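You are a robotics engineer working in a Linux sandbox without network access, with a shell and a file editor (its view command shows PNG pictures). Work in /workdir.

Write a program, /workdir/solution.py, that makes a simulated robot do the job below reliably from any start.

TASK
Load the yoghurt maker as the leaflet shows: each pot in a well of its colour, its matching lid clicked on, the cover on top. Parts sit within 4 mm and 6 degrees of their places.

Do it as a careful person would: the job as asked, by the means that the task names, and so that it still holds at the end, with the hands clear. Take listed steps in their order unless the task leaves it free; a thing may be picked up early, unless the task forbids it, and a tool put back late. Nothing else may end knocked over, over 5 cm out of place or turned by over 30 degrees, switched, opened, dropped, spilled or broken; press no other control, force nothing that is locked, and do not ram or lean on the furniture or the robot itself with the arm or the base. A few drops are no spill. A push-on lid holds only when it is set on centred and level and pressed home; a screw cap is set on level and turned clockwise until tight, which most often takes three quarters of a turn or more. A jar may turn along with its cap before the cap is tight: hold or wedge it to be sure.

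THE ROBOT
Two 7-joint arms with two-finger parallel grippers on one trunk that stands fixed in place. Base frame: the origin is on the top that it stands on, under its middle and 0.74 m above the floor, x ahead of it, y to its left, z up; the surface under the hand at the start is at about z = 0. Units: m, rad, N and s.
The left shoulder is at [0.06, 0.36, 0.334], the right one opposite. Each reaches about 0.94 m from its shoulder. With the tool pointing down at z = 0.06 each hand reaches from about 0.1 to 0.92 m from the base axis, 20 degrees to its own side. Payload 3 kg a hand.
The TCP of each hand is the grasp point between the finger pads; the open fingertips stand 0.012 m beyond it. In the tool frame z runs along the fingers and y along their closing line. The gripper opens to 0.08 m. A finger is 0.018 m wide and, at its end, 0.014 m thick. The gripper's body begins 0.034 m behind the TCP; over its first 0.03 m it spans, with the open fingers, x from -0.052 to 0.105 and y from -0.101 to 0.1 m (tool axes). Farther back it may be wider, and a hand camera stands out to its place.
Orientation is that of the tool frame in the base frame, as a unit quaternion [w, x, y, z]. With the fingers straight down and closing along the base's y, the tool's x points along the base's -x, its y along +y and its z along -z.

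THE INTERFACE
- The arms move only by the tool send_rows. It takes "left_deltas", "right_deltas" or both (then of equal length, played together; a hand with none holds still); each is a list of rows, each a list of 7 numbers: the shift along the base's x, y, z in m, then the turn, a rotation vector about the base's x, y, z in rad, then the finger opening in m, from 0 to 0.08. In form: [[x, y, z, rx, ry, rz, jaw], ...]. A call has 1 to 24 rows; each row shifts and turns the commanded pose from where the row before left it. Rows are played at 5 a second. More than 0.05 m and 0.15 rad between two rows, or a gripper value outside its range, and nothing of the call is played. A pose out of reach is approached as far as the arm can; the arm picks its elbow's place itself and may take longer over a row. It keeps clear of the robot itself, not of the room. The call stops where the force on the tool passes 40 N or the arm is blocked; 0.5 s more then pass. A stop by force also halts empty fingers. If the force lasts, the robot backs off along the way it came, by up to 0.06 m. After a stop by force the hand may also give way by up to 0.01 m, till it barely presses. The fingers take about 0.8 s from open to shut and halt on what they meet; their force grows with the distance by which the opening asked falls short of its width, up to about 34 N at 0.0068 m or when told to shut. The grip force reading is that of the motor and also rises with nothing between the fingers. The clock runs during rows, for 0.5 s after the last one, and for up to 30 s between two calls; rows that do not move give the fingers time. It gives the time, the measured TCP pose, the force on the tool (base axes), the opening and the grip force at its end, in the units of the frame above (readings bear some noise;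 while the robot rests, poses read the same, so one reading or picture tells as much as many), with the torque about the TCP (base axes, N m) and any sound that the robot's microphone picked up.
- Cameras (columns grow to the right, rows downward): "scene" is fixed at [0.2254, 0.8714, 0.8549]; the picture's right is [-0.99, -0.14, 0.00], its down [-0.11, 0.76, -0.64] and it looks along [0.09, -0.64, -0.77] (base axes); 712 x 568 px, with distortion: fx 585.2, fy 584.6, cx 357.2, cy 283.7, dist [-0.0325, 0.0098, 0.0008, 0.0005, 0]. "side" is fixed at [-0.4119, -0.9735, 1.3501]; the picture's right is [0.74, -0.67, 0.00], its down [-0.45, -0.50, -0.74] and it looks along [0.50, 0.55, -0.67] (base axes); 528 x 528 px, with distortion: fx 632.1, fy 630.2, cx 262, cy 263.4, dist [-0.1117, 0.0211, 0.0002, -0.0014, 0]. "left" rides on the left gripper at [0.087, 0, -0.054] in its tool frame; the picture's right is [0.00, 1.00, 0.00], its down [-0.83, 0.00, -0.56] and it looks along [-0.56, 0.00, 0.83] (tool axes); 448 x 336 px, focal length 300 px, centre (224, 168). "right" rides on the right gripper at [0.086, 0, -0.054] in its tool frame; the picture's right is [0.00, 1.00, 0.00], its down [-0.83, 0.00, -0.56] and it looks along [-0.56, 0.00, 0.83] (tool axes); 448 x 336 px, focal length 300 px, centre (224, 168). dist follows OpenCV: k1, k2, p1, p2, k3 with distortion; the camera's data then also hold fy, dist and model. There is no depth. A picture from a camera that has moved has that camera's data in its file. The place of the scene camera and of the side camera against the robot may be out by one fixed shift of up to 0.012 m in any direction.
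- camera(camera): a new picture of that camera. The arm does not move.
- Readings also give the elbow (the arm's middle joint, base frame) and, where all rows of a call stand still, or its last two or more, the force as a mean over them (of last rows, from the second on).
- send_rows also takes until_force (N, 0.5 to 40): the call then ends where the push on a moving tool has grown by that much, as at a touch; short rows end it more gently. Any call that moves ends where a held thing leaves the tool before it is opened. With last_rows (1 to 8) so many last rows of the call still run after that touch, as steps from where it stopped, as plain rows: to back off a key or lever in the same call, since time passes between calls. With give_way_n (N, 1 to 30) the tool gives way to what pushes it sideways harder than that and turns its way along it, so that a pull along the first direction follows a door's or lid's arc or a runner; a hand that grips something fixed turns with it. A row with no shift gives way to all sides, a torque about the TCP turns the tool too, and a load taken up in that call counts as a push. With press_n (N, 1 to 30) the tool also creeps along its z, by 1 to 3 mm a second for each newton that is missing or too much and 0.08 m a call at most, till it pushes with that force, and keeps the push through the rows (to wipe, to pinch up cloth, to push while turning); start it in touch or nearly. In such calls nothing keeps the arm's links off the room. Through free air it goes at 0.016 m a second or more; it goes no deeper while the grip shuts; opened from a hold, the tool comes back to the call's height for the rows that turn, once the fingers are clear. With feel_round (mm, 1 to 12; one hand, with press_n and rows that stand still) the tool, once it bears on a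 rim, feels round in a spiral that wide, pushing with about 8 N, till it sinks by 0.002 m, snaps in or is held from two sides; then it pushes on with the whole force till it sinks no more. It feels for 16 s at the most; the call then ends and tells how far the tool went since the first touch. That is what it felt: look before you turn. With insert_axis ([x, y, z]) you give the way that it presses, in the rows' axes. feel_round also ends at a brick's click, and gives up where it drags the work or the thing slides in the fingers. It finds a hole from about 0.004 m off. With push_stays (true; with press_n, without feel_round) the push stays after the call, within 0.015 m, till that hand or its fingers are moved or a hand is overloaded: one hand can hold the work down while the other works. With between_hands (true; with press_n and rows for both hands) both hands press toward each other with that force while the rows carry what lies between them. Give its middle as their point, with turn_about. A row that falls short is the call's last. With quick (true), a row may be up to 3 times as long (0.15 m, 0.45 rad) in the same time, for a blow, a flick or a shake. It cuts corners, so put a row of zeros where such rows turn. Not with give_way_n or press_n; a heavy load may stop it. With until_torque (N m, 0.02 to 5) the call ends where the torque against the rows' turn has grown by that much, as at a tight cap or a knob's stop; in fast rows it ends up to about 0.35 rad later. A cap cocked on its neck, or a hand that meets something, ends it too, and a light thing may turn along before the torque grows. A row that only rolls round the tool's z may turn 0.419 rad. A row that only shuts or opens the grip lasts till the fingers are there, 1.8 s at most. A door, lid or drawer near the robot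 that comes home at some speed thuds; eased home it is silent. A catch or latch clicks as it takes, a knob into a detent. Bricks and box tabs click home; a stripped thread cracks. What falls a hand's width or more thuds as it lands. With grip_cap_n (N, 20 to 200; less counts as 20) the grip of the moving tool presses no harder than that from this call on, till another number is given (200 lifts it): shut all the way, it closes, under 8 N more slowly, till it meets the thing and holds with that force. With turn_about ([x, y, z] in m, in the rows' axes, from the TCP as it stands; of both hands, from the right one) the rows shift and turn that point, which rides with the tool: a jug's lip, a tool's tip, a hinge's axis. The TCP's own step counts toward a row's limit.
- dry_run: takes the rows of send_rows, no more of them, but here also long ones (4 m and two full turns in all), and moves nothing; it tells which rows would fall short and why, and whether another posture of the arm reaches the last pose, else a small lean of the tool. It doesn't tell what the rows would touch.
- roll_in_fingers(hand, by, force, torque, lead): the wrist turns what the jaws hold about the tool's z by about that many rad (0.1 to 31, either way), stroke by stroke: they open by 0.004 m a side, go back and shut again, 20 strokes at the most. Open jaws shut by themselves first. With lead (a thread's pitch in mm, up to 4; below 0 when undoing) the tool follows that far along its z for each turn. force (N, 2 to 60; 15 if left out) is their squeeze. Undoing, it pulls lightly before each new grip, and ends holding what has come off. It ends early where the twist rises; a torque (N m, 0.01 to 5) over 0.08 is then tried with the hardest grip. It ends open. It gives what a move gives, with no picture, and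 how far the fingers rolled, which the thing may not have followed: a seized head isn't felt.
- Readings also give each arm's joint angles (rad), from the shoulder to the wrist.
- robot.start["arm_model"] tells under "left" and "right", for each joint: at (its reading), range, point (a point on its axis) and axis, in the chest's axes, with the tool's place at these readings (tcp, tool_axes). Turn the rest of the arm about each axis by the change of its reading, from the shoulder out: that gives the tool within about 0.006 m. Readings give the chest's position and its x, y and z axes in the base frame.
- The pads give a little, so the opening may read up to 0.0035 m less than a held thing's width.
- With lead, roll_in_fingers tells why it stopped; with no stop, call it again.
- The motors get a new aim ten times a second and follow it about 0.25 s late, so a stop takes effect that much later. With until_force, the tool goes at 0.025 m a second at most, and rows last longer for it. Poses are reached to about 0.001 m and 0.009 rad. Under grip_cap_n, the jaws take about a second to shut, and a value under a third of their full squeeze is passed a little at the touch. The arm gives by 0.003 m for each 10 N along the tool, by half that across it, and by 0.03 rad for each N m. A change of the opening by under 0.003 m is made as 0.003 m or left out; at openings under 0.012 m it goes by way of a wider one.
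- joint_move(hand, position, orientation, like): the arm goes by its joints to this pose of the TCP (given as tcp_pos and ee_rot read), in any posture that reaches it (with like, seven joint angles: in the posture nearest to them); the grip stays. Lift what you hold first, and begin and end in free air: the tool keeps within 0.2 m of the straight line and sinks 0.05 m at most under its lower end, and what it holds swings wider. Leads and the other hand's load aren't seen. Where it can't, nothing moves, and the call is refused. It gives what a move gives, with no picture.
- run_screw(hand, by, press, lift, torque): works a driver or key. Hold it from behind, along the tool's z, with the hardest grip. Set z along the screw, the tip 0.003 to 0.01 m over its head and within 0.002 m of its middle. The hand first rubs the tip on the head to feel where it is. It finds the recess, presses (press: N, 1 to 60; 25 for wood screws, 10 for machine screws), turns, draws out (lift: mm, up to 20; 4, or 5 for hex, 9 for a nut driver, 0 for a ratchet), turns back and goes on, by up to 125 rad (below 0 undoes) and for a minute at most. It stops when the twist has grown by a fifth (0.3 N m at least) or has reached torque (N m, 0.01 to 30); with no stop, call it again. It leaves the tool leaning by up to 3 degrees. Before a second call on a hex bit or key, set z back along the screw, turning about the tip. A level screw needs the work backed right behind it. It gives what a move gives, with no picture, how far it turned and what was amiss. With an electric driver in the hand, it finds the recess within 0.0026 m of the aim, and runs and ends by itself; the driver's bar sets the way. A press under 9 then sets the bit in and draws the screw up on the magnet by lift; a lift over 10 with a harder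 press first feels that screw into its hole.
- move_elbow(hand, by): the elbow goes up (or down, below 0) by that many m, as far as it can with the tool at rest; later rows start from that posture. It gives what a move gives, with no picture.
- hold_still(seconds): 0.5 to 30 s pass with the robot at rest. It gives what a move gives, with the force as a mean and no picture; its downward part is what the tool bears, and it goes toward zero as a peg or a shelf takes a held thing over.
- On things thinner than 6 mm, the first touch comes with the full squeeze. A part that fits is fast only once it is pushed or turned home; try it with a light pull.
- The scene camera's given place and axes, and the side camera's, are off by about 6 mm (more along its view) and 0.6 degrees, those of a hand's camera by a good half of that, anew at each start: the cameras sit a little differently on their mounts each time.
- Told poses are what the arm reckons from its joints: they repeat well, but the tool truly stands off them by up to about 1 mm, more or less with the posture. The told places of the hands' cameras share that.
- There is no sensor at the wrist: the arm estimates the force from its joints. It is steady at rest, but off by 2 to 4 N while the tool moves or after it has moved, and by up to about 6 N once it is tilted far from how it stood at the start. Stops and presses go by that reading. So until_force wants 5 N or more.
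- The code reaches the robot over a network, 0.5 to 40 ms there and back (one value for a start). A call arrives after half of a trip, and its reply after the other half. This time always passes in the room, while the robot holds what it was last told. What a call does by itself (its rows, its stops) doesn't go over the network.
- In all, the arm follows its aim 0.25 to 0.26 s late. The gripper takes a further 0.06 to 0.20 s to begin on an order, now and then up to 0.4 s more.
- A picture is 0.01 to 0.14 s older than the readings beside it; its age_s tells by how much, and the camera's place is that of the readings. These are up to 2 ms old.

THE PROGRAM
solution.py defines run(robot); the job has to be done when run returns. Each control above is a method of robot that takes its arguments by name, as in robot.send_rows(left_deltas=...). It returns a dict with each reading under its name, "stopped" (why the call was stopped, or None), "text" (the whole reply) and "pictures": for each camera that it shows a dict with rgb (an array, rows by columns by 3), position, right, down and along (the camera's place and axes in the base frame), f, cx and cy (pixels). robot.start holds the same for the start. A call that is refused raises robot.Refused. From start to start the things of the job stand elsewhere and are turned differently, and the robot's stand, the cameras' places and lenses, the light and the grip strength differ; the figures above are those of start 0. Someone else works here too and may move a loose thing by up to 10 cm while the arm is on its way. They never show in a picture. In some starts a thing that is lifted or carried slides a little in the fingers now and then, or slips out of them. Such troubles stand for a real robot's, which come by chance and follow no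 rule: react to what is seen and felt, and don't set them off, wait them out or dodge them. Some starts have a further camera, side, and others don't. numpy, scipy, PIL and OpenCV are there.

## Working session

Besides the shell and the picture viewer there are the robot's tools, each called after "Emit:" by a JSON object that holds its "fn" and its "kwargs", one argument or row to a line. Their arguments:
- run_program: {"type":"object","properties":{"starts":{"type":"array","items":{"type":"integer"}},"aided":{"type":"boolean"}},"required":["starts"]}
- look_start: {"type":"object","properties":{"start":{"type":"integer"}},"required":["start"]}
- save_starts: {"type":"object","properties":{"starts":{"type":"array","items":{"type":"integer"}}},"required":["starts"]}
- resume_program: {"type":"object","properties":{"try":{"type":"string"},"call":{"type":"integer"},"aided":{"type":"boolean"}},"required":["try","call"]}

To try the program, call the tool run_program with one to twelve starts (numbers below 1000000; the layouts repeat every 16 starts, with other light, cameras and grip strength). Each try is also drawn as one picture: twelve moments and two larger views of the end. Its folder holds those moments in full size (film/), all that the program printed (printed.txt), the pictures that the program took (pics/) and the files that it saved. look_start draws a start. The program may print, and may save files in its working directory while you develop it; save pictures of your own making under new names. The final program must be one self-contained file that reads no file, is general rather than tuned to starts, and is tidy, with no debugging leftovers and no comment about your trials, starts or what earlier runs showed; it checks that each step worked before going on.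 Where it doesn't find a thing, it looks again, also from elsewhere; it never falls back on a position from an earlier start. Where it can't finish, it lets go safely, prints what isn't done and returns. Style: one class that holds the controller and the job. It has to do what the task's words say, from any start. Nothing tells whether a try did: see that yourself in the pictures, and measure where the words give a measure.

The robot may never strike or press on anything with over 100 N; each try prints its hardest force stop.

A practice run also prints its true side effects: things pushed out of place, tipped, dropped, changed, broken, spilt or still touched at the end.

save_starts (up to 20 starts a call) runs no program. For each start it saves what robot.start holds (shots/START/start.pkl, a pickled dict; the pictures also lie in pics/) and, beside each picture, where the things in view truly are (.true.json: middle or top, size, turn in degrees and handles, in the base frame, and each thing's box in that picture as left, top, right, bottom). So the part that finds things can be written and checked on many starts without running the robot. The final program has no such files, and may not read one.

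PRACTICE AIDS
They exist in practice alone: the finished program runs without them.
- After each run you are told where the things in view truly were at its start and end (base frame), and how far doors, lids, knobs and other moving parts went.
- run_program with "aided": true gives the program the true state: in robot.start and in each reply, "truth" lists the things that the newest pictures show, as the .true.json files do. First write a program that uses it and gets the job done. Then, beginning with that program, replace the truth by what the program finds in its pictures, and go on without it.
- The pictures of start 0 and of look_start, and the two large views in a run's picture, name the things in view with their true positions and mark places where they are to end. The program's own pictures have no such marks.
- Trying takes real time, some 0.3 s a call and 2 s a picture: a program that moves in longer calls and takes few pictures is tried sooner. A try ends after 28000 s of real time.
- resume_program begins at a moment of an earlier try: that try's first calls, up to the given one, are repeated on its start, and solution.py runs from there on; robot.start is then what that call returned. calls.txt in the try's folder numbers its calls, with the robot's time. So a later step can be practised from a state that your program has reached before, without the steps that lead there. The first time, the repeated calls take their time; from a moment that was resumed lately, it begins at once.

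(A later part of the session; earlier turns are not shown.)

```bash
cd /workdir && ls src src_v1 dev && wc -l src/*.py && cat src/a_head.py
```

```text
dev:
aided.py
an_probe.py
base.py
colstat.py
e1.py
e2.py
e3.py
e4.py
exp_grip.py
exp_guard.py
fitgeo.py
grid.py
hard.py
k0.py
k1.py
lg.sh
mont.py
mont2.py
mounts.pkl
off.py
pg.py
reach.py
t_cal.py
t_cov.py
t_cover.py
t_find.py
t_geo.py
t_geo2.py
t_geo3.py
t_geo4.py
t_geo5.py
t_load.py
t_maps.py
t_show.py
t_wb.py

src:
a_head.py
b_vision.py
c_motion.py
d_job.py

src_v1:
a_head.py
c_motion.py
d_job.py
  361 src/a_head.py
  256 src/b_vision.py
  427 src/c_motion.py
  333 src/d_job.py
 1377 total
"""Load the yoghurt maker in the leaflet's order: pots, lids, cover.

Things are found with the hand cameras by fitting their known shapes to the pictures. Grasps and
paths are chosen on a sphere model of the robot. Each step is checked by sight, touch or sound.
"""
from copy import copy
from itertools import islice
from types import SimpleNamespace as Record

import cv2
import numpy as np
from scipy.spatial.transform import Rotation

# Raised where a step did not work out and has to be tried again.
Setback = RuntimeError

HANDS = ("left", "right")
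COLOURS = ("red", "yellow", "blue")
AHEAD, LEFT, UP = np.eye(3)

# Sizes of the things (m). A thing's place is the middle of its underside. Posts are the arms' bases.
RADIUS = {"pot": 0.026, "lid": 0.028, "post": 0.09}
HEIGHT = {"pot": 0.066, "lid": 0.012, "post": 0.4, "cover": 0.058, "maker": 0.044, "leaflet": 0.265}
HALF = {"cover": (0.123, 0.085), "maker": (0.130, 0.092), "leaflet": (0.210, 0.0965)}
WELL_PITCH, WELL_FLOOR, DECK, RIM_WIDTH, LID_SEAT = 0.076, 0.014, 0.036, 0.005, 0.071
WELL_RING = (0.0271, 0.0319)
COVER_BOX = (0.1218, 0.0838, 0.0555)
LEAFLET_FACE, LEAFLET_LEAN = (0.21, 0.151), 1.06

# Round shapes as (radius, height) pairs.
POT_PROFILE = ((0.023, 0.0), (0.0261, 0.0034), (0.0261, 0.0556), (0.0245, 0.0642), (0.023, 0.066))
POT_BAND = ((0.0263, 0.0278), (0.0263, 0.0531))
LID_PROFILE = ((0.0278, 0.0), (0.028, 0.0112))
KNOB_PROFILE = ((0.014, 0.0558), (0.014, 0.077), (0.012, 0.08))

# Finger openings for each kind of grip: to take, while holding, to let go, and what is asked for.
# Pots are thin and crack in a full grip, so the force is capped.
JAWS = {"pot": Record(take=0.072, hold=0.0495, leave=0.062, ask=0.044, force=20),
        "ends": Record(take=0.08, hold=0.0645, leave=0.08, ask=0.059, force=20),
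        "lid": Record(take=0.074, hold=0.055, leave=0.066, ask=0.044, force=20),
        "cover": Record(take=0.06, hold=0.028, leave=0.045, ask=0.0, force=200)}
HOVER = {"pot": 0.065, "lid": 0.09, "cover": 0.06}

# The tool's lean against a thing's axis: the most for placing it, and for standing it on the table.
PLACING_LEAN, STANDING_LEAN = 0.4, 1.15
CARRY_HEIGHTS, CARRY_GAP = np.arange(0.032, 0.145, 0.011), 0.012

# The robot: its pedestals, the mast between them as spheres (x, y, z, radius), and how far ahead it works.
PEDESTAL_RADIUS, PEDESTAL_TOP, BODY_GAP, FRONT_LIMIT = 0.100, 0.152, 0.007, 0.76
MAST = np.array([[0, 0, 0.02, 0.053], [0, 0, 0.04, 0.053], [-0.05, 0, 0.1, 0.035], [0, 0, 0.09, 0.033]]
                + [[0.016 - 0.24 * z, 0, z, 0.024] for z in np.arange(0.125, 0.9, 0.03)])

# In the tool frame: the hand camera, and a finger's pad and link as (outward, along) corners.
CAMERA_PLACE, CAMERA_AXIS = np.array([0.087, 0, -0.054]), np.array([-0.56, 0, 0.83])
FINGER = (((0.0005, 0.013), (0.016, 0.013), (0.016, -0.012), (0.0005, -0.012)),
          ((0.006, -0.004), (0.02, 0.003), (0.045, -0.036), (0.012, -0.036)))

# Where each hand looks in a survey of its half of the table: x, outward y, and the tool's tilt.
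LOOKOUTS = ((0.33, 0.62, 0.77), (0.33, 0.32, 0.77), (0.52, 0.4, 0.17), (0.52, 0.08, 0.17), (0.33, 0.03, 0.77))

# What differs across an edge, as weights on red, green and blue; "any" takes every change of colour.
CHANNELS = {"red": (1, -0.7, -0.3), "yellow": (0.5, 0.5, -1), "blue": (-0.8, -0.2, 1),
            "bright": (0.33, 0.33, 0.33), "any": (0, 0, 0)}
EDGE_STRENGTH = 0.35


# ---------------------------------------------------------------- geometry

def dot(a, b):
    return (a * b).sum(-1)


def norm(v):
    return np.linalg.norm(v, axis=-1)


def unit(v):
    return v / np.maximum(norm(v), 1e-12)[..., None]


def level(v):
    return v * [1, 1, 0]


def bearing(v):
    return np.arctan2(v[1], v[0])


def turned(matrices, vectors):
    return np.einsum("...ij,...j->...i", matrices, vectors)


def wrap(angle, period=2 * np.pi):
    return (angle + period / 2) % period - period / 2


def ramp(value, low, high):
    return np.clip((value - low) / (high - low), 0, 1)


def shortfall(value, wanted):
    return np.maximum(1 - value / wanted, 0) ** 2


def spin(axis, angle):
    """Rotation matrices about one axis, one for each angle."""
    angle = np.asarray(angle, float)[..., None, None]
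    k = np.cross(np.eye(3), axis)
    return np.eye(3) + np.sin(angle) * k + (1 - np.cos(angle)) * (k @ k)


def rotation(vector):
    return Rotation.from_rotvec(vector).as_matrix()


def rotvec(matrix):
    return Rotation.from_matrix(matrix).as_rotvec()


def leaning(yaw, tilt):
    return spin(UP, yaw) @ spin(LEFT, tilt)


def tool_down(yaw, tilt=0.0):
    """Tool axes with a level closing line. A positive tilt raises the camera's side."""
    return leaning(yaw, tilt) @ np.diag([-1.0, 1.0, -1.0])


def grid(*axes):
    return [a.ravel() for a in np.meshgrid(*axes, indexing="ij")]


def sweep(step, stop=360):
    return np.radians(np.arange(0, stop, step))


def circle(count):
    angle = sweep(360 / count)
    return np.stack([np.cos(angle), np.sin(angle), np.zeros(count)], -1)


def rectangle(half_length, half_width, height=0.0, count=1):
    """Points round a level rectangle, so many on each side."""
    corners = np.array([[x * half_length, y * half_width, height] for x, y in ((1, 1), (-1, 1), (-1, -1), (1, -1))])
    return np.linspace(corners, np.roll(corners, -1, 0), count, endpoint=False).reshape(-1, 3)


def least_gap(a, radii_a, b, radii_b, pairs=True):
    """Least gap between two sets of spheres, for each entry of a batch."""
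    a, b = a.astype(np.float32), b.astype(np.float32)
    square = dot(a, a)[..., None] + dot(b, b)[..., None, :] - 2 * a @ np.swapaxes(b, -1, -2)
    reach = np.where(pairs, radii_a[:, None] + radii_b, -1).astype(np.float32)
    return (np.sqrt(np.maximum(square, 0)) - reach).min((-1, -2))


# ---------------------------------------------------------------- things

def make_thing(kind, place, colour=None, frame=np.eye(3)):
    """A thing with its pose; the frame's columns are its length, its width and its own upward axis."""
    return Record(kind=kind, colour=colour, place=np.array(place, float), frame=np.array(frame))


def placed(thing, points):
    return thing.place + np.asarray(points) @ thing.frame.T


def middle_of(thing):
    return placed(thing, HEIGHT[thing.kind] / 2 * UP)


def incline(thing):
    return np.arccos(np.clip(thing.frame[2, 2], -1, 1))


def rest_offset(kind, frame):
    """From the spot that a thing in this attitude rests on to its place."""
    upright = abs(frame[2, 2])
    height = HEIGHT[kind] / 2 * upright + RADIUS.get(kind, 0) * np.sqrt(max(1 - upright ** 2, 0))
    return height * UP - HEIGHT[kind] / 2 * frame[:, 2]


def resting(thing, spot, frame):
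    return make_thing(thing.kind, spot + rest_offset(thing.kind, frame), thing.colour, frame)


def settle(thing):
    """Makes a thing that nearly stands or lies on the table do so exactly; returns whether it does."""
    if incline(thing) < 0.15:
        frame = spin(UP, bearing(thing.frame[:, 0]))
    else:
        frame = leaning(bearing(thing.frame[:, 2]), np.pi / 2)
    exact = resting(thing, level(middle_of(thing)), frame)
    if abs(incline(exact) - incline(thing)) > 0.15 or norm(middle_of(exact) - middle_of(thing)) > 0.005:
        return False
    thing.place, thing.frame = exact.place, exact.frame
    return True


def turning(thing, goal):
    """The tipping, as a rotation vector, and then the turns about the vertical that give the goal's attitude."""
    tipping = unit(np.cross(thing.frame[:, 2], UP)) * (incline(thing) - incline(goal))
    frame = rotation(tipping) @ thing.frame
    if thing.kind == "cover":
        return tipping, wrap(bearing(goal.frame[:, 0]) - bearing(frame[:, 0]) + sweep(180))
    if incline(goal) > 1:
        return tipping, wrap(np.array([bearing(goal.frame[:, 2]) - bearing(frame[:, 2])]))
    return tipping, wrap(sweep(7.5))


def well_places(maker):
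    """Middles of the six wells at deck height, two of each colour in turn."""
    column, row = grid([-1, 0, 1], [-0.5, 0.5])
    return placed(maker, np.stack([column * WELL_PITCH, row * WELL_PITCH, np.full(6, DECK)], -1))


def on_leaflet(points):
    """Turns points of the leaflet's face, taken from its middle, into the leaflet's frame."""
    return (points + LEAFLET_FACE[1] * LEFT) @ spin(AHEAD, LEAFLET_LEAN).T + [0, -HALF["leaflet"][1], 0.003]


def distance_to(thing, points):
    """Distance of points from a thing's solid; zero inside it."""
    def prism(aside, top):
        return np.hypot(np.maximum(aside, 0), np.maximum(np.maximum(local[..., 2] - top, -local[..., 2]), 0))

    local = (points - thing.place) @ thing.frame
    if thing.kind in RADIUS:
        return prism(norm(local[..., :2]) - RADIUS[thing.kind], HEIGHT[thing.kind])
    beyond = abs(local[..., :2]) - HALF[thing.kind]
    aside = norm(np.maximum(beyond, 0))
    box = prism(aside, HEIGHT[thing.kind])
    if thing.kind == "cover":
        return np.minimum(box, prism(norm(local[..., :2]) - KNOB_PROFILE[0][0], KNOB_PROFILE[-1][1]))
    if thing.kind == "maker":
        return np.minimum(prism(aside, DECK), np.hypot(box, np.maximum(-beyond.max(-1) - RIM_WIDTH, 0)))
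    face = spin(AHEAD, LEAFLET_LEAN)[:, 2]
    return np.maximum(box, (local + HALF["leaflet"][1] * LEFT) @ face - 0.004)


def thing_spheres(thing):
    """Spheres (x, y, z, radius) that stand in for a carried thing."""
    if thing.kind == "cover":
        centres, radius = np.stack(grid(np.linspace(-0.11, 0.11, 9), [-0.072, 0, 0.072], [0.016, 0.042]), -1), 0.016
    else:
        radius = min(HEIGHT[thing.kind] / 2, 0.01)
        levels = np.unique([radius, HEIGHT[thing.kind] / 2, HEIGHT[thing.kind] - radius])
        centres = np.vstack([circle(10) * (RADIUS[thing.kind] - radius) + z * UP for z in levels])
    return np.column_stack([placed(thing, centres), np.full(len(centres), radius)])


def grip_point(thing, tools):
    """Where the TCP goes to take a thing. On a lid, a leaning finger's lowest corner stays just off the table."""
    local = thing.frame.T @ tools
    lean = -level(local[..., 2])
    if thing.kind == "lid":
        return placed(thing, 0.016 * lean + (0.0015 + abs(local[..., 2, :]) @ [0.009, 0, 0.012])[..., None] * UP)
    if thing.kind == "cover":
        return placed(thing, 0.073 * UP + lean)
    from_above = -local[..., 2, 2:] > np.cos(STANDING_LEAN)
    return placed(thing, np.where(from_above, 0.01 * lean + 0.051 * UP, 0.003 * lean + 0.033 * UP))


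# ---------------------------------------------------------------- the robot's model

def hand_spheres(opening):
    """The gripper with its camera as spheres (x, y, z, radius) in the tool frame."""
    spheres = [(0, y, -0.058, 0.024) for y in np.linspace(-0.077, 0.077, 9)]
    spheres += [(0, y, -0.08, 0.031) for y in np.linspace(-0.072, 0.072, 5)]
    spheres += [(-0.034, 0, -0.058, 0.024), (0.052, 0, -0.08, 0.015), (0.077, 0, -0.073, 0.014)]
    spheres += [(0, 0, -0.16, 0.047), (0, 0, -0.12, 0.047), (0, -0.06, -0.12, 0.032), (0, 0.06, -0.12, 0.032)]
    for side in (-1, 1):
        for x in (-1, 1):
            spheres += [(x * 0.01, side * 0.089, -0.046, 0.012)]
            spheres += [(x * 0.004, side * (opening / 2 + 0.007), z, 0.0075) for z in (0.005, -0.004)]
        spheres += [(0.101, side * 0.007, -0.069, 0.01), (0.091, side * 0.007, -0.057, 0.01)]
        spheres += [(0, side * (opening / 2 + out), z, 0.012) for out, z in ((0.012, -0.014), (0.016, -0.027))]
    return np.array(spheres)


def arm_model(start, hand):
    """Joint axes and link spheres of one arm in the base frame, at its start posture."""
    told = start["arm_model"][hand]
    chest, origin = np.array(start["chest axes"]).T, np.array(start["chest position"])
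    points, axes = np.array(told["point"]) @ chest.T + origin, unit(np.array(told["axis"]) @ chest.T)
    tcp, tool = chest @ told["tcp"] + origin, rotation(rotvec(chest @ np.array(told["tool_axes"]).T))
    shoulder, elbow, wrist = points[1], points[3], points[4]
    foot, side, z = level(shoulder), np.sign(axes[0, 2]), tool[:, 2]
    upper, fore = unit(points[2] - shoulder), axes[4] * np.sign(axes[4] @ (wrist - elbow))
    a2, a4, a6 = side * axes[1], side * axes[3], side * axes[5]
    knuckle = points[6] + z * (z @ (wrist - points[6]))
    links = [
        [(foot + [-0.07, 0, 0.03], 0.075)],
        [(foot + 0.165 * UP, 0.064), (foot + 0.205 * UP, 0.064), (shoulder - 0.07 * UP - 0.03 * a2, 0.066),
         (shoulder - 0.07 * a2, 0.066)],
        [(shoulder + 0.07 * a2, 0.066), (shoulder, 0.06), (shoulder + 0.07 * upper + 0.03 * a2, 0.064),
         (shoulder + 0.13 * upper, 0.058), (shoulder + 0.18 * upper, 0.058)],
        [(shoulder + 0.23 * upper, 0.058), ((shoulder + 0.23 * upper + elbow + 0.06 * a4) / 2, 0.058),
         (elbow + 0.06 * a4, 0.057)],
        [(elbow - 0.06 * a4, 0.057), (elbow, 0.055), (wrist - 0.33 * fore - 0.02 * a4, 0.058),
         (wrist - 0.28 * fore, 0.058)],
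        [(wrist - 0.23 * fore, 0.058), (wrist - 0.175 * fore + 0.04 * a6, 0.045),
         (wrist - 0.12 * fore + 0.075 * a6, 0.036), (wrist - 0.06 * fore + 0.08 * a6, 0.036)],
        [(wrist + 0.075 * a6, 0.062), (wrist - 0.018 * a6, 0.058), ((wrist + knuckle) / 2, 0.05),
         (knuckle, 0.052), (knuckle - 0.035 * z, 0.05)],
    ]
    return Record(points=points, axes=axes, at=np.array(told["at"]), limits=np.array(told["range"]),
                  tcp=tcp, tool=tool, foot=foot, side=side,
                  link=np.array([k for k, link in enumerate(links) for _ in link]),
                  centres=np.array([centre for link in links for centre, _ in link]),
                  radii=np.array([radius for link in links for _, radius in link]))


def forward(arm, postures):
    """Link spheres' centres, TCP and tool axes for each posture."""
    postures = np.atleast_2d(postures)
    turns, shifts = [np.tile(np.eye(3), (len(postures), 1, 1))], [np.zeros((len(postures), 3))]
    for point, axis, change in zip(arm.points, arm.axes, (postures - arm.at).T):
        step = spin(axis, change)
        shifts.append(shifts[-1] + turned(turns[-1], point - step @ point))
        turns.append(turns[-1] @ step)
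    centres = np.stack([turns[k] @ centre + shifts[k] for k, centre in zip(arm.link, arm.centres)], 1)
    return centres, turns[-1] @ arm.tcp + shifts[-1], turns[-1] @ arm.tool


def angle_about(axis, source, target):
    return np.arctan2(dot(np.cross(source, target), axis), dot(source, target) - dot(source, axis) * dot(target, axis))


def two_turns(outer, inner, source, target, branch):
    """Angles about two square axes that carry source onto target, and whether they exist."""
    a, b = dot(target, outer), dot(source, inner)
    rest = dot(source, source) - a * a - b * b
    between = (a[:, None] * outer + b[:, None] * inner
               + (branch * np.sqrt(np.maximum(rest, 0)))[:, None] * np.cross(outer, inner))
    return angle_about(outer, between, target), angle_about(inner, source, between), rest > 0


def joint_room(arm, postures):
    return np.minimum(postures - arm.limits[:, 0], arm.limits[:, 1] - postures).min(-1)


def inverse(arm, places, tools, samples=40):
    """All postures for the given poses, with the last joint sampled. Returns pose indices and postures."""
    shoulder, elbow, wrist, flange = arm.points[[1, 3, 4, 6]]
    axes = arm.axes
    index, last, wrist_branch, shoulder_branch = grid(
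        np.arange(len(places)), np.linspace(*(arm.limits[6] + [0.1, -0.1]), samples), [-1, 1], [-1, 1])
    whole, undo_last = tools[index] @ arm.tool.T, spin(axes[6], arm.at[6] - last)
    seen = turned(np.swapaxes(whole, 1, 2), shoulder - places[index]) + arm.tcp - flange
    seen = turned(np.swapaxes(undo_last, 1, 2), seen) + flange - wrist
    upper, fore = shoulder - elbow, wrist - elbow
    cosine = (upper @ upper + fore @ fore - dot(seen, seen)) / (2 * norm(upper) * norm(fore))
    d4 = np.arccos(unit(upper) @ unit(fore)) - np.arccos(np.clip(cosine, -1, 1))
    d5, d6, solved = two_turns(axes[4], axes[5], seen, spin(axes[3], -d4) @ upper - fore, wrist_branch)
    rest = whole @ undo_last @ spin(axes[5], -d6) @ spin(axes[4], -d5) @ spin(axes[3], -d4)
    d1, d2, _ = two_turns(axes[0], axes[1], np.tile(axes[2], (len(index), 1)), rest @ axes[2], shoulder_branch)
    d3 = angle_about(axes[2], axes[1], spin(axes[1], -d2) @ spin(axes[0], -d1) @ rest @ axes[1])
    middle = arm.limits.mean(1)
    postures = middle + wrap(arm.at + np.stack([d1, d2, d3, d4, d5, d6, last - arm.at[6]], 1) - middle)
    valid = solved & (abs(cosine) < 1) & (joint_room(arm, postures) > 0.06)
    return index[valid], postures[valid]
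```

```bash
cd /workdir && cat src/b_vision.py
```

```text
# ---------------------------------------------------------------- pictures

def project(view, points):
    local = (points - view.eye) @ view.axes.T
    return view.centre + view.focal * local[..., :2] / np.maximum(local[..., 2:], 1e-3)


def pick(image, pixels):
    """The nearest pixels' values; what lies outside the picture takes the border's."""
    column = np.clip(pixels[..., 0] + 0.5, 0, image.shape[1] - 1).astype(np.intp)
    return image[np.clip(pixels[..., 1] + 0.5, 0, image.shape[0] - 1).astype(np.intp), column]


def in_picture(view, points):
    return pick(view.free, project(view, points)) > 0


def aim(view):
    """Sets a view's pose from the told one and the camera's calibrated mount."""
    mount, picture = view.camera.mount, view.picture
    told = rotation(rotvec(np.array([picture["right"], picture["down"], picture["along"]])))
    view.eye, view.axes = picture["position"] + mount[:3] @ told, rotation(-mount[3:]) @ told


def make_view(picture, camera, place, tool, opening):
    """A hand camera's picture with its pose and the part of it that the fingers leave free."""
    view = Record(picture=picture, camera=camera, focal=picture["f"], maps=None,
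                  centre=np.array([picture["cx"], picture["cy"]]) - 0.5,
                  rgb=cv2.GaussianBlur(picture["rgb"].astype(np.float32), (0, 0), 0.7))
    aim(view)
    view.free = np.zeros(view.rgb.shape[:2], np.uint8)
    view.free[3:-3, 3:-3] = 1
    for side in (-1, 1):
        for part in FINGER:
            corners = np.array([(x, side * (opening / 2 + y), z) for x in (-0.011, 0.011) for y, z in part])
            hull = cv2.convexHull(project(view, place + corners @ tool.T).round().astype(np.int32))
            cv2.fillConvexPoly(view.free, hull, 0)
    return view


def balance(camera, views):
    """Learns what white and the table look like to a camera from its views of the table."""
    pixels = np.vstack([view.rgb[::2, ::2].reshape(-1, 3) for view in views])
    pixels = pixels[pixels.max(1) < 245]
    white = np.median(pixels[pixels.min(1) >= np.percentile(pixels.min(1), 95)], 0)
    spots = np.stack(grid(np.arange(0.15, 0.5, 0.005), np.arange(-0.5, 0.5, 0.005), [0]), 1)
    table = np.vstack([pick(view.rgb, project(view, spots[in_picture(view, spots)])) for view in views])
    camera.white = white / white.mean()
    camera.table = np.median(table, 0) / camera.white


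def tints(rgb):
    """Red against green and blue against green, as logarithms."""
    logarithm = np.log(rgb + 3)
    return logarithm[..., 0] - logarithm[..., 1], logarithm[..., 2] - logarithm[..., 1]


def class_maps(view):
    """How much each pixel looks like each colour, like a pale or a bright thing, or like the table."""
    rgb = cv2.GaussianBlur(view.rgb, (0, 0), 0.7) / view.camera.white
    (red, blue), (table_red, table_blue) = tints(rgb), tints(view.camera.table)
    light = cv2.blur(rgb.mean(2), (3, 3)) / view.camera.table.mean()
    maps = {"red": ramp(red, 0.25, 0.5) * ramp(blue, -0.45, -0.25), "yellow": ramp(-blue, 0.35, 0.6),
            "blue": ramp(blue - red, 0.2, 0.4),
            "no table": ramp(np.hypot(red - table_red, blue - table_blue), 0.04, 0.11)}
    maps["plain"] = 1 - np.max([maps[colour] for colour in COLOURS], 0)
    maps["pale"] = maps["plain"] * maps["no table"]
    maps["bright"] = maps["pale"] * ramp(light, 0.95, 1.3)
    maps["ground"] = 1 - maps["no table"] * ramp(light, 0.6, 0.9)
    maps["spot"] = maps["plain"] * ramp(light / cv2.blur(light, (61, 61)), 1.1, 1.35)
    maps["no spot"] = 1 - maps["spot"]
    for name in (*COLOURS, "no table"):
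        maps["near " + name] = cv2.dilate(maps[name], np.ones((5, 5)))
    return maps


def hidden(view, points, things):
    """Which points lie behind one of these things."""
    steps = np.arange(0.008, 0.3, 0.008)[:, None]
    rays, behind = points[:, None] + unit(view.eye - points)[:, None] * steps, np.zeros(len(points), bool)
    if len(points):
        middle, spread = rays.mean(0), norm(points - points.mean(0)).max() + 0.01
        for thing in things:
            if distance_to(thing, middle).min() < spread:
                behind |= distance_to(thing, rays).min(1) < (1e-6 if thing.kind == "maker" else 0.002)
    return behind


# ---------------------------------------------------------------- searching a picture

def marks_of(kind, colour):
    """Groups of points on and around a thing, with their normals and the class that they should show."""
    around = circle(12)
    disc = np.vstack([[0, 0, 0], around, 0.5 * around[::2]])
    if kind == "lid":
        return [(0.023 * disc + 0.009 * UP, None, colour), (0.038 * around + 0.006 * UP, None, "plain")]
    if kind == "pot":
        band = np.vstack([0.026 * around + z * UP for z in (0.033, 0.04, 0.048)])
        body = np.vstack([0.026 * around + z * UP for z in (0.008, 0.018, 0.06)] + [0.018 * disc + 0.066 * UP])
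        normals = np.vstack([around, around, around, np.tile(UP, (len(disc), 1))])
        return [(band, normals[:len(band)], "near " + colour), (body, normals, "pale")]
    if kind == "maker":
        wells = well_places(make_thing(kind, np.zeros(3))).reshape(3, 2, 1, 3)
        return [((pair + 0.0295 * circle(8)).reshape(-1, 3), None, "near " + name)
                for pair, name in zip(wells, COLOURS)]
    if kind == "cover":
        return [(0.009 * disc + 0.078 * UP, None, "spot"), (0.04 * around + 0.068 * UP, None, "no spot"),
                (rectangle(0.11, 0.072, 0.03, 5), None, "pale"), (rectangle(0.145, 0.107, 0.03, 5), None, "ground")]
    half, slope = LEAFLET_FACE
    foot = np.stack(grid(np.linspace(-0.95, 0.95, 12) * half, [-slope], [0]), 1)
    sides = np.stack(grid([-half, half], np.linspace(-0.95, -0.5, 4) * slope, [0]), 1)
    return [(on_leaflet(foot * [1, 0.9, 1]), None, "bright"), (on_leaflet(foot) - 0.012 * LEFT, None, "ground"),
            (on_leaflet(sides * [0.94, 1, 1]), None, "bright"), (on_leaflet(sides * [1.06, 1, 1]), None, "ground")]


def search(view, kind, colour, spots, frames):
    """The few poses, resting on these spots in these attitudes, in which a thing best fits a view."""
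    if view.maps is None:
        view.maps = class_maps(view)
    groups, found = marks_of(kind, colour), []
    for frame in frames:
        places = spots + rest_offset(kind, frame)
        pixels = project(view, places + frame @ groups[0][0].mean(0))
        places = places[pick(view.free, pixels) * pick(view.maps["near no table"], pixels) > 0.5]
        scores = np.ones(len(places))
        for points, normals, name in groups:
            pixels = project(view, places[:, None] + points @ frame.T)
            weights, needed = pick(view.free, pixels), 0.4 * len(points)
            if normals is not None:
                weights, needed = weights * ramp(unit(view.eye - places) @ frame @ normals.T, 0.1, 0.4), 0.4 * needed
            scores *= dot(weights, pick(view.maps[name], pixels)) / np.maximum(weights.sum(1), needed)
            places, scores = places[scores > 0.3], scores[scores > 0.3]
        found += [(scores[index], places[index], frame) for index in np.argsort(-scores)[:150]]
    things = []
    for score, place, frame in sorted(found, key=lambda entry: -entry[0]):
        thing = make_thing(kind, place, colour, frame)
        thing.score = score
        if len(things) < 5 and all(norm(middle_of(thing) - middle_of(other)) > 0.03 for other in things):
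            things.append(thing)
    return things


# ---------------------------------------------------------------- fitting a thing to edges

def lathed(profile):
    return np.vstack([radius * circle(48) + height * UP for radius, height in profile])


def silhouette(view, thing, corners, channel, count=120):
    """The outline of a convex part of a thing. The channel is higher inside it."""
    pixels = project(view, placed(thing, corners))
    hull = cv2.convexHull(pixels.astype(np.float32), clockwise=True, returnPoints=False)[:, 0]
    hull = np.append(hull, hull[0])
    along = np.append(0, np.cumsum(norm(np.diff(pixels[hull], axis=0))))
    index = np.interp(np.linspace(0, along[-1], count, endpoint=False), along, np.arange(len(hull)))
    tangents = np.diff(corners[hull], axis=0)[index.astype(int)]
    points = corners[hull[index.astype(int)]] + (index % 1)[:, None] * tangents
    return placed(thing, points), tangents @ thing.frame.T, channel


def ring(view, thing, radius, height, channel, sense=1, on_side=False, offset=0.0):
    """A circle on a thing's top or side, as far as it faces the camera. The channel is higher on its left."""
    outward = circle(96 if on_side else 48)
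    points = placed(thing, offset + radius * outward + height * UP)
    facing = dot((outward if on_side else UP) @ thing.frame.T, unit(view.eye - points)) > 0.12
    return points[facing], sense * np.cross(UP, outward)[facing] @ thing.frame.T, channel


def contours(view, thing):
    """The edges that a thing should show in a view, as points, tangents and what differs across them."""
    if thing.kind == "maker":
        offsets = (well_places(thing) - thing.place) @ thing.frame
        return [ring(view, thing, radius, 0.0, COLOURS[well // 2], sense, offset=offsets[well])
                for well in range(6) for radius, sense in zip(WELL_RING, (-1, 1))]
    if thing.kind == "pot":
        return [silhouette(view, thing, lathed(POT_PROFILE), "any"), ring(view, thing, *POT_PROFILE[-1], "any"),
                ring(view, thing, *POT_BAND[0], thing.colour, 1, on_side=True),
                ring(view, thing, *POT_BAND[1], thing.colour, -1, on_side=True)]
    if thing.kind == "lid":
        return [silhouette(view, thing, lathed(LID_PROFILE), thing.colour)]
    if thing.kind == "cover":
        box = np.vstack([rectangle(*COVER_BOX[:2]), rectangle(*COVER_BOX)])
        return [silhouette(view, thing, lathed(KNOB_PROFILE), "any", 60), silhouette(view, thing, box, "any")]
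    return [silhouette(view, thing, on_leaflet(rectangle(*LEAFLET_FACE)), "bright")]


def find_edges(view, thing, others, reach):
    """Looks this far across a thing's visible contours for the edges that belong to them."""
    parts = contours(view, thing)
    points, tangents = np.vstack([part[0] for part in parts]), np.vstack([part[1] for part in parts])
    channels = np.array([CHANNELS[part[2]] for part in parts for _ in part[0]]).reshape(-1, 3)
    seen = in_picture(view, points)
    seen[seen] = ~hidden(view, points[seen], others)
    points, channels, pixels = points[seen], channels[seen], project(view, points[seen])
    normals = unit(project(view, points + 1e-4 * unit(tangents[seen])) - pixels)[:, ::-1] * [-1, 1]
    if not seen.any():
        return Record(points=points, normals=normals, pixels=pixels, found=np.zeros(0, bool), sight=0.0)
    reach = max(reach * view.focal / norm(points - view.eye).mean(), 2.0)
    steps = np.arange(-reach - 0.75, reach + 0.8, 0.25)
    lines = (pixels[:, None] + steps[:, None] * normals[:, None]).astype(np.float32)
    profiles = cv2.remap(view.rgb, lines, None, cv2.INTER_CUBIC, borderMode=cv2.BORDER_REPLICATE) / view.camera.white
    drops = profiles[:, :-6] - profiles[:, 6:]
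    strength = np.where(channels.any(1)[:, None], dot(drops, channels[:, None]), norm(drops) / 2)
    strength /= np.sqrt(np.median(profiles.mean(2), 1) + 10)[:, None]
    peak = (strength[:, 1:-1] >= strength[:, :-2]) & (strength[:, 1:-1] > strength[:, 2:])
    strength, steps = strength[:, 1:-1] * peak, steps[4:-4]
    best = np.argmax(strength * np.exp(-(steps / reach) ** 2), 1)
    return Record(points=points, normals=normals, pixels=pixels + steps[best, None] * normals,
                  found=strength[np.arange(len(best)), best] > EDGE_STRENGTH, sight=seen.mean())


def refine(thing, views, slack, others=(), reach=0.008, mount_slack=np.zeros(6)):
    """Fits a thing's pose, and with mount_slack the camera's mount, to the edges in the views.

    The slack tells how far the thing may be off along and about each axis: six numbers, or six columns.
    Returns the share of its visible contours that the pictures bear out, and how much of it is visible.
    """
    basis = np.zeros((12, 12))
    basis[:6, :6], basis[6:, 6:] = np.diag(slack) if np.ndim(slack) == 1 else slack, np.diag(mount_slack)
    total = np.zeros(12)
    for span in np.geomspace(reach, 0.001, 6):
        edges = [find_edges(view, thing, others, span) for view in views]
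        if not any(edge.sight for edge in edges):
            return 0.0, 0.0
        pivot, slopes, misses, scales = middle_of(thing), [], [], []
        for view, edge in zip(views, edges):
            local = (edge.points - view.eye) @ view.axes.T
            zoom = view.focal / local[:, 2]
            slope = zoom[:, None] * np.column_stack([edge.normals, -dot(edge.normals, local[:, :2]) / local[:, 2]])
            across = slope @ view.axes
            slopes.append(np.hstack([across, np.cross(edge.points - pivot, across), -slope, np.cross(slope, local)]))
            misses.append(np.where(edge.found, dot(edge.normals, edge.pixels - project(view, edge.points)), 1e3))
            scales.append(np.maximum(0.3 * span * zoom, 0.6))
        slopes, misses, scales = np.vstack(slopes) @ basis, np.concatenate(misses), np.concatenate(scales)
        step = np.zeros(12)
        for widen in (3, 2, 1.4, 1, 1, 1):
            weights = 0.1 / (1 + ((misses - slopes @ step) / (widen * scales)) ** 2) ** 2 / scales ** 2
            step = np.linalg.solve(slopes.T * weights @ slopes + np.eye(12), slopes.T * weights @ misses - total)
        total, change = total + step, basis @ step
        thing.place = pivot + change[:3] + rotation(change[3:6]) @ (thing.place - pivot)
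        thing.frame = rotation(change[3:6]) @ thing.frame
        views[0].camera.mount += change[6:]
        for view in views:
            aim(view)
    return np.mean(abs(misses - slopes @ step) < 2 * scales), sum(edge.sight for edge in edges)


def slack_of(thing):
    """How a thing may be off where it is believed to be: along the table, or every way if it is not on it."""
    if thing.kind in ("maker", "leaflet"):
        return [0.005, 0.005, 0.0007, 0, 0, 0.04]
    if settle(copy(thing)):
        return [0.005, 0.005, 0.0003, 0, 0, 0.1]
    return [0.004, 0.004, 0.004] + ([0.02, 0.02, 0.05] if thing.kind == "cover" else [0.15, 0.15, 0.15])
```

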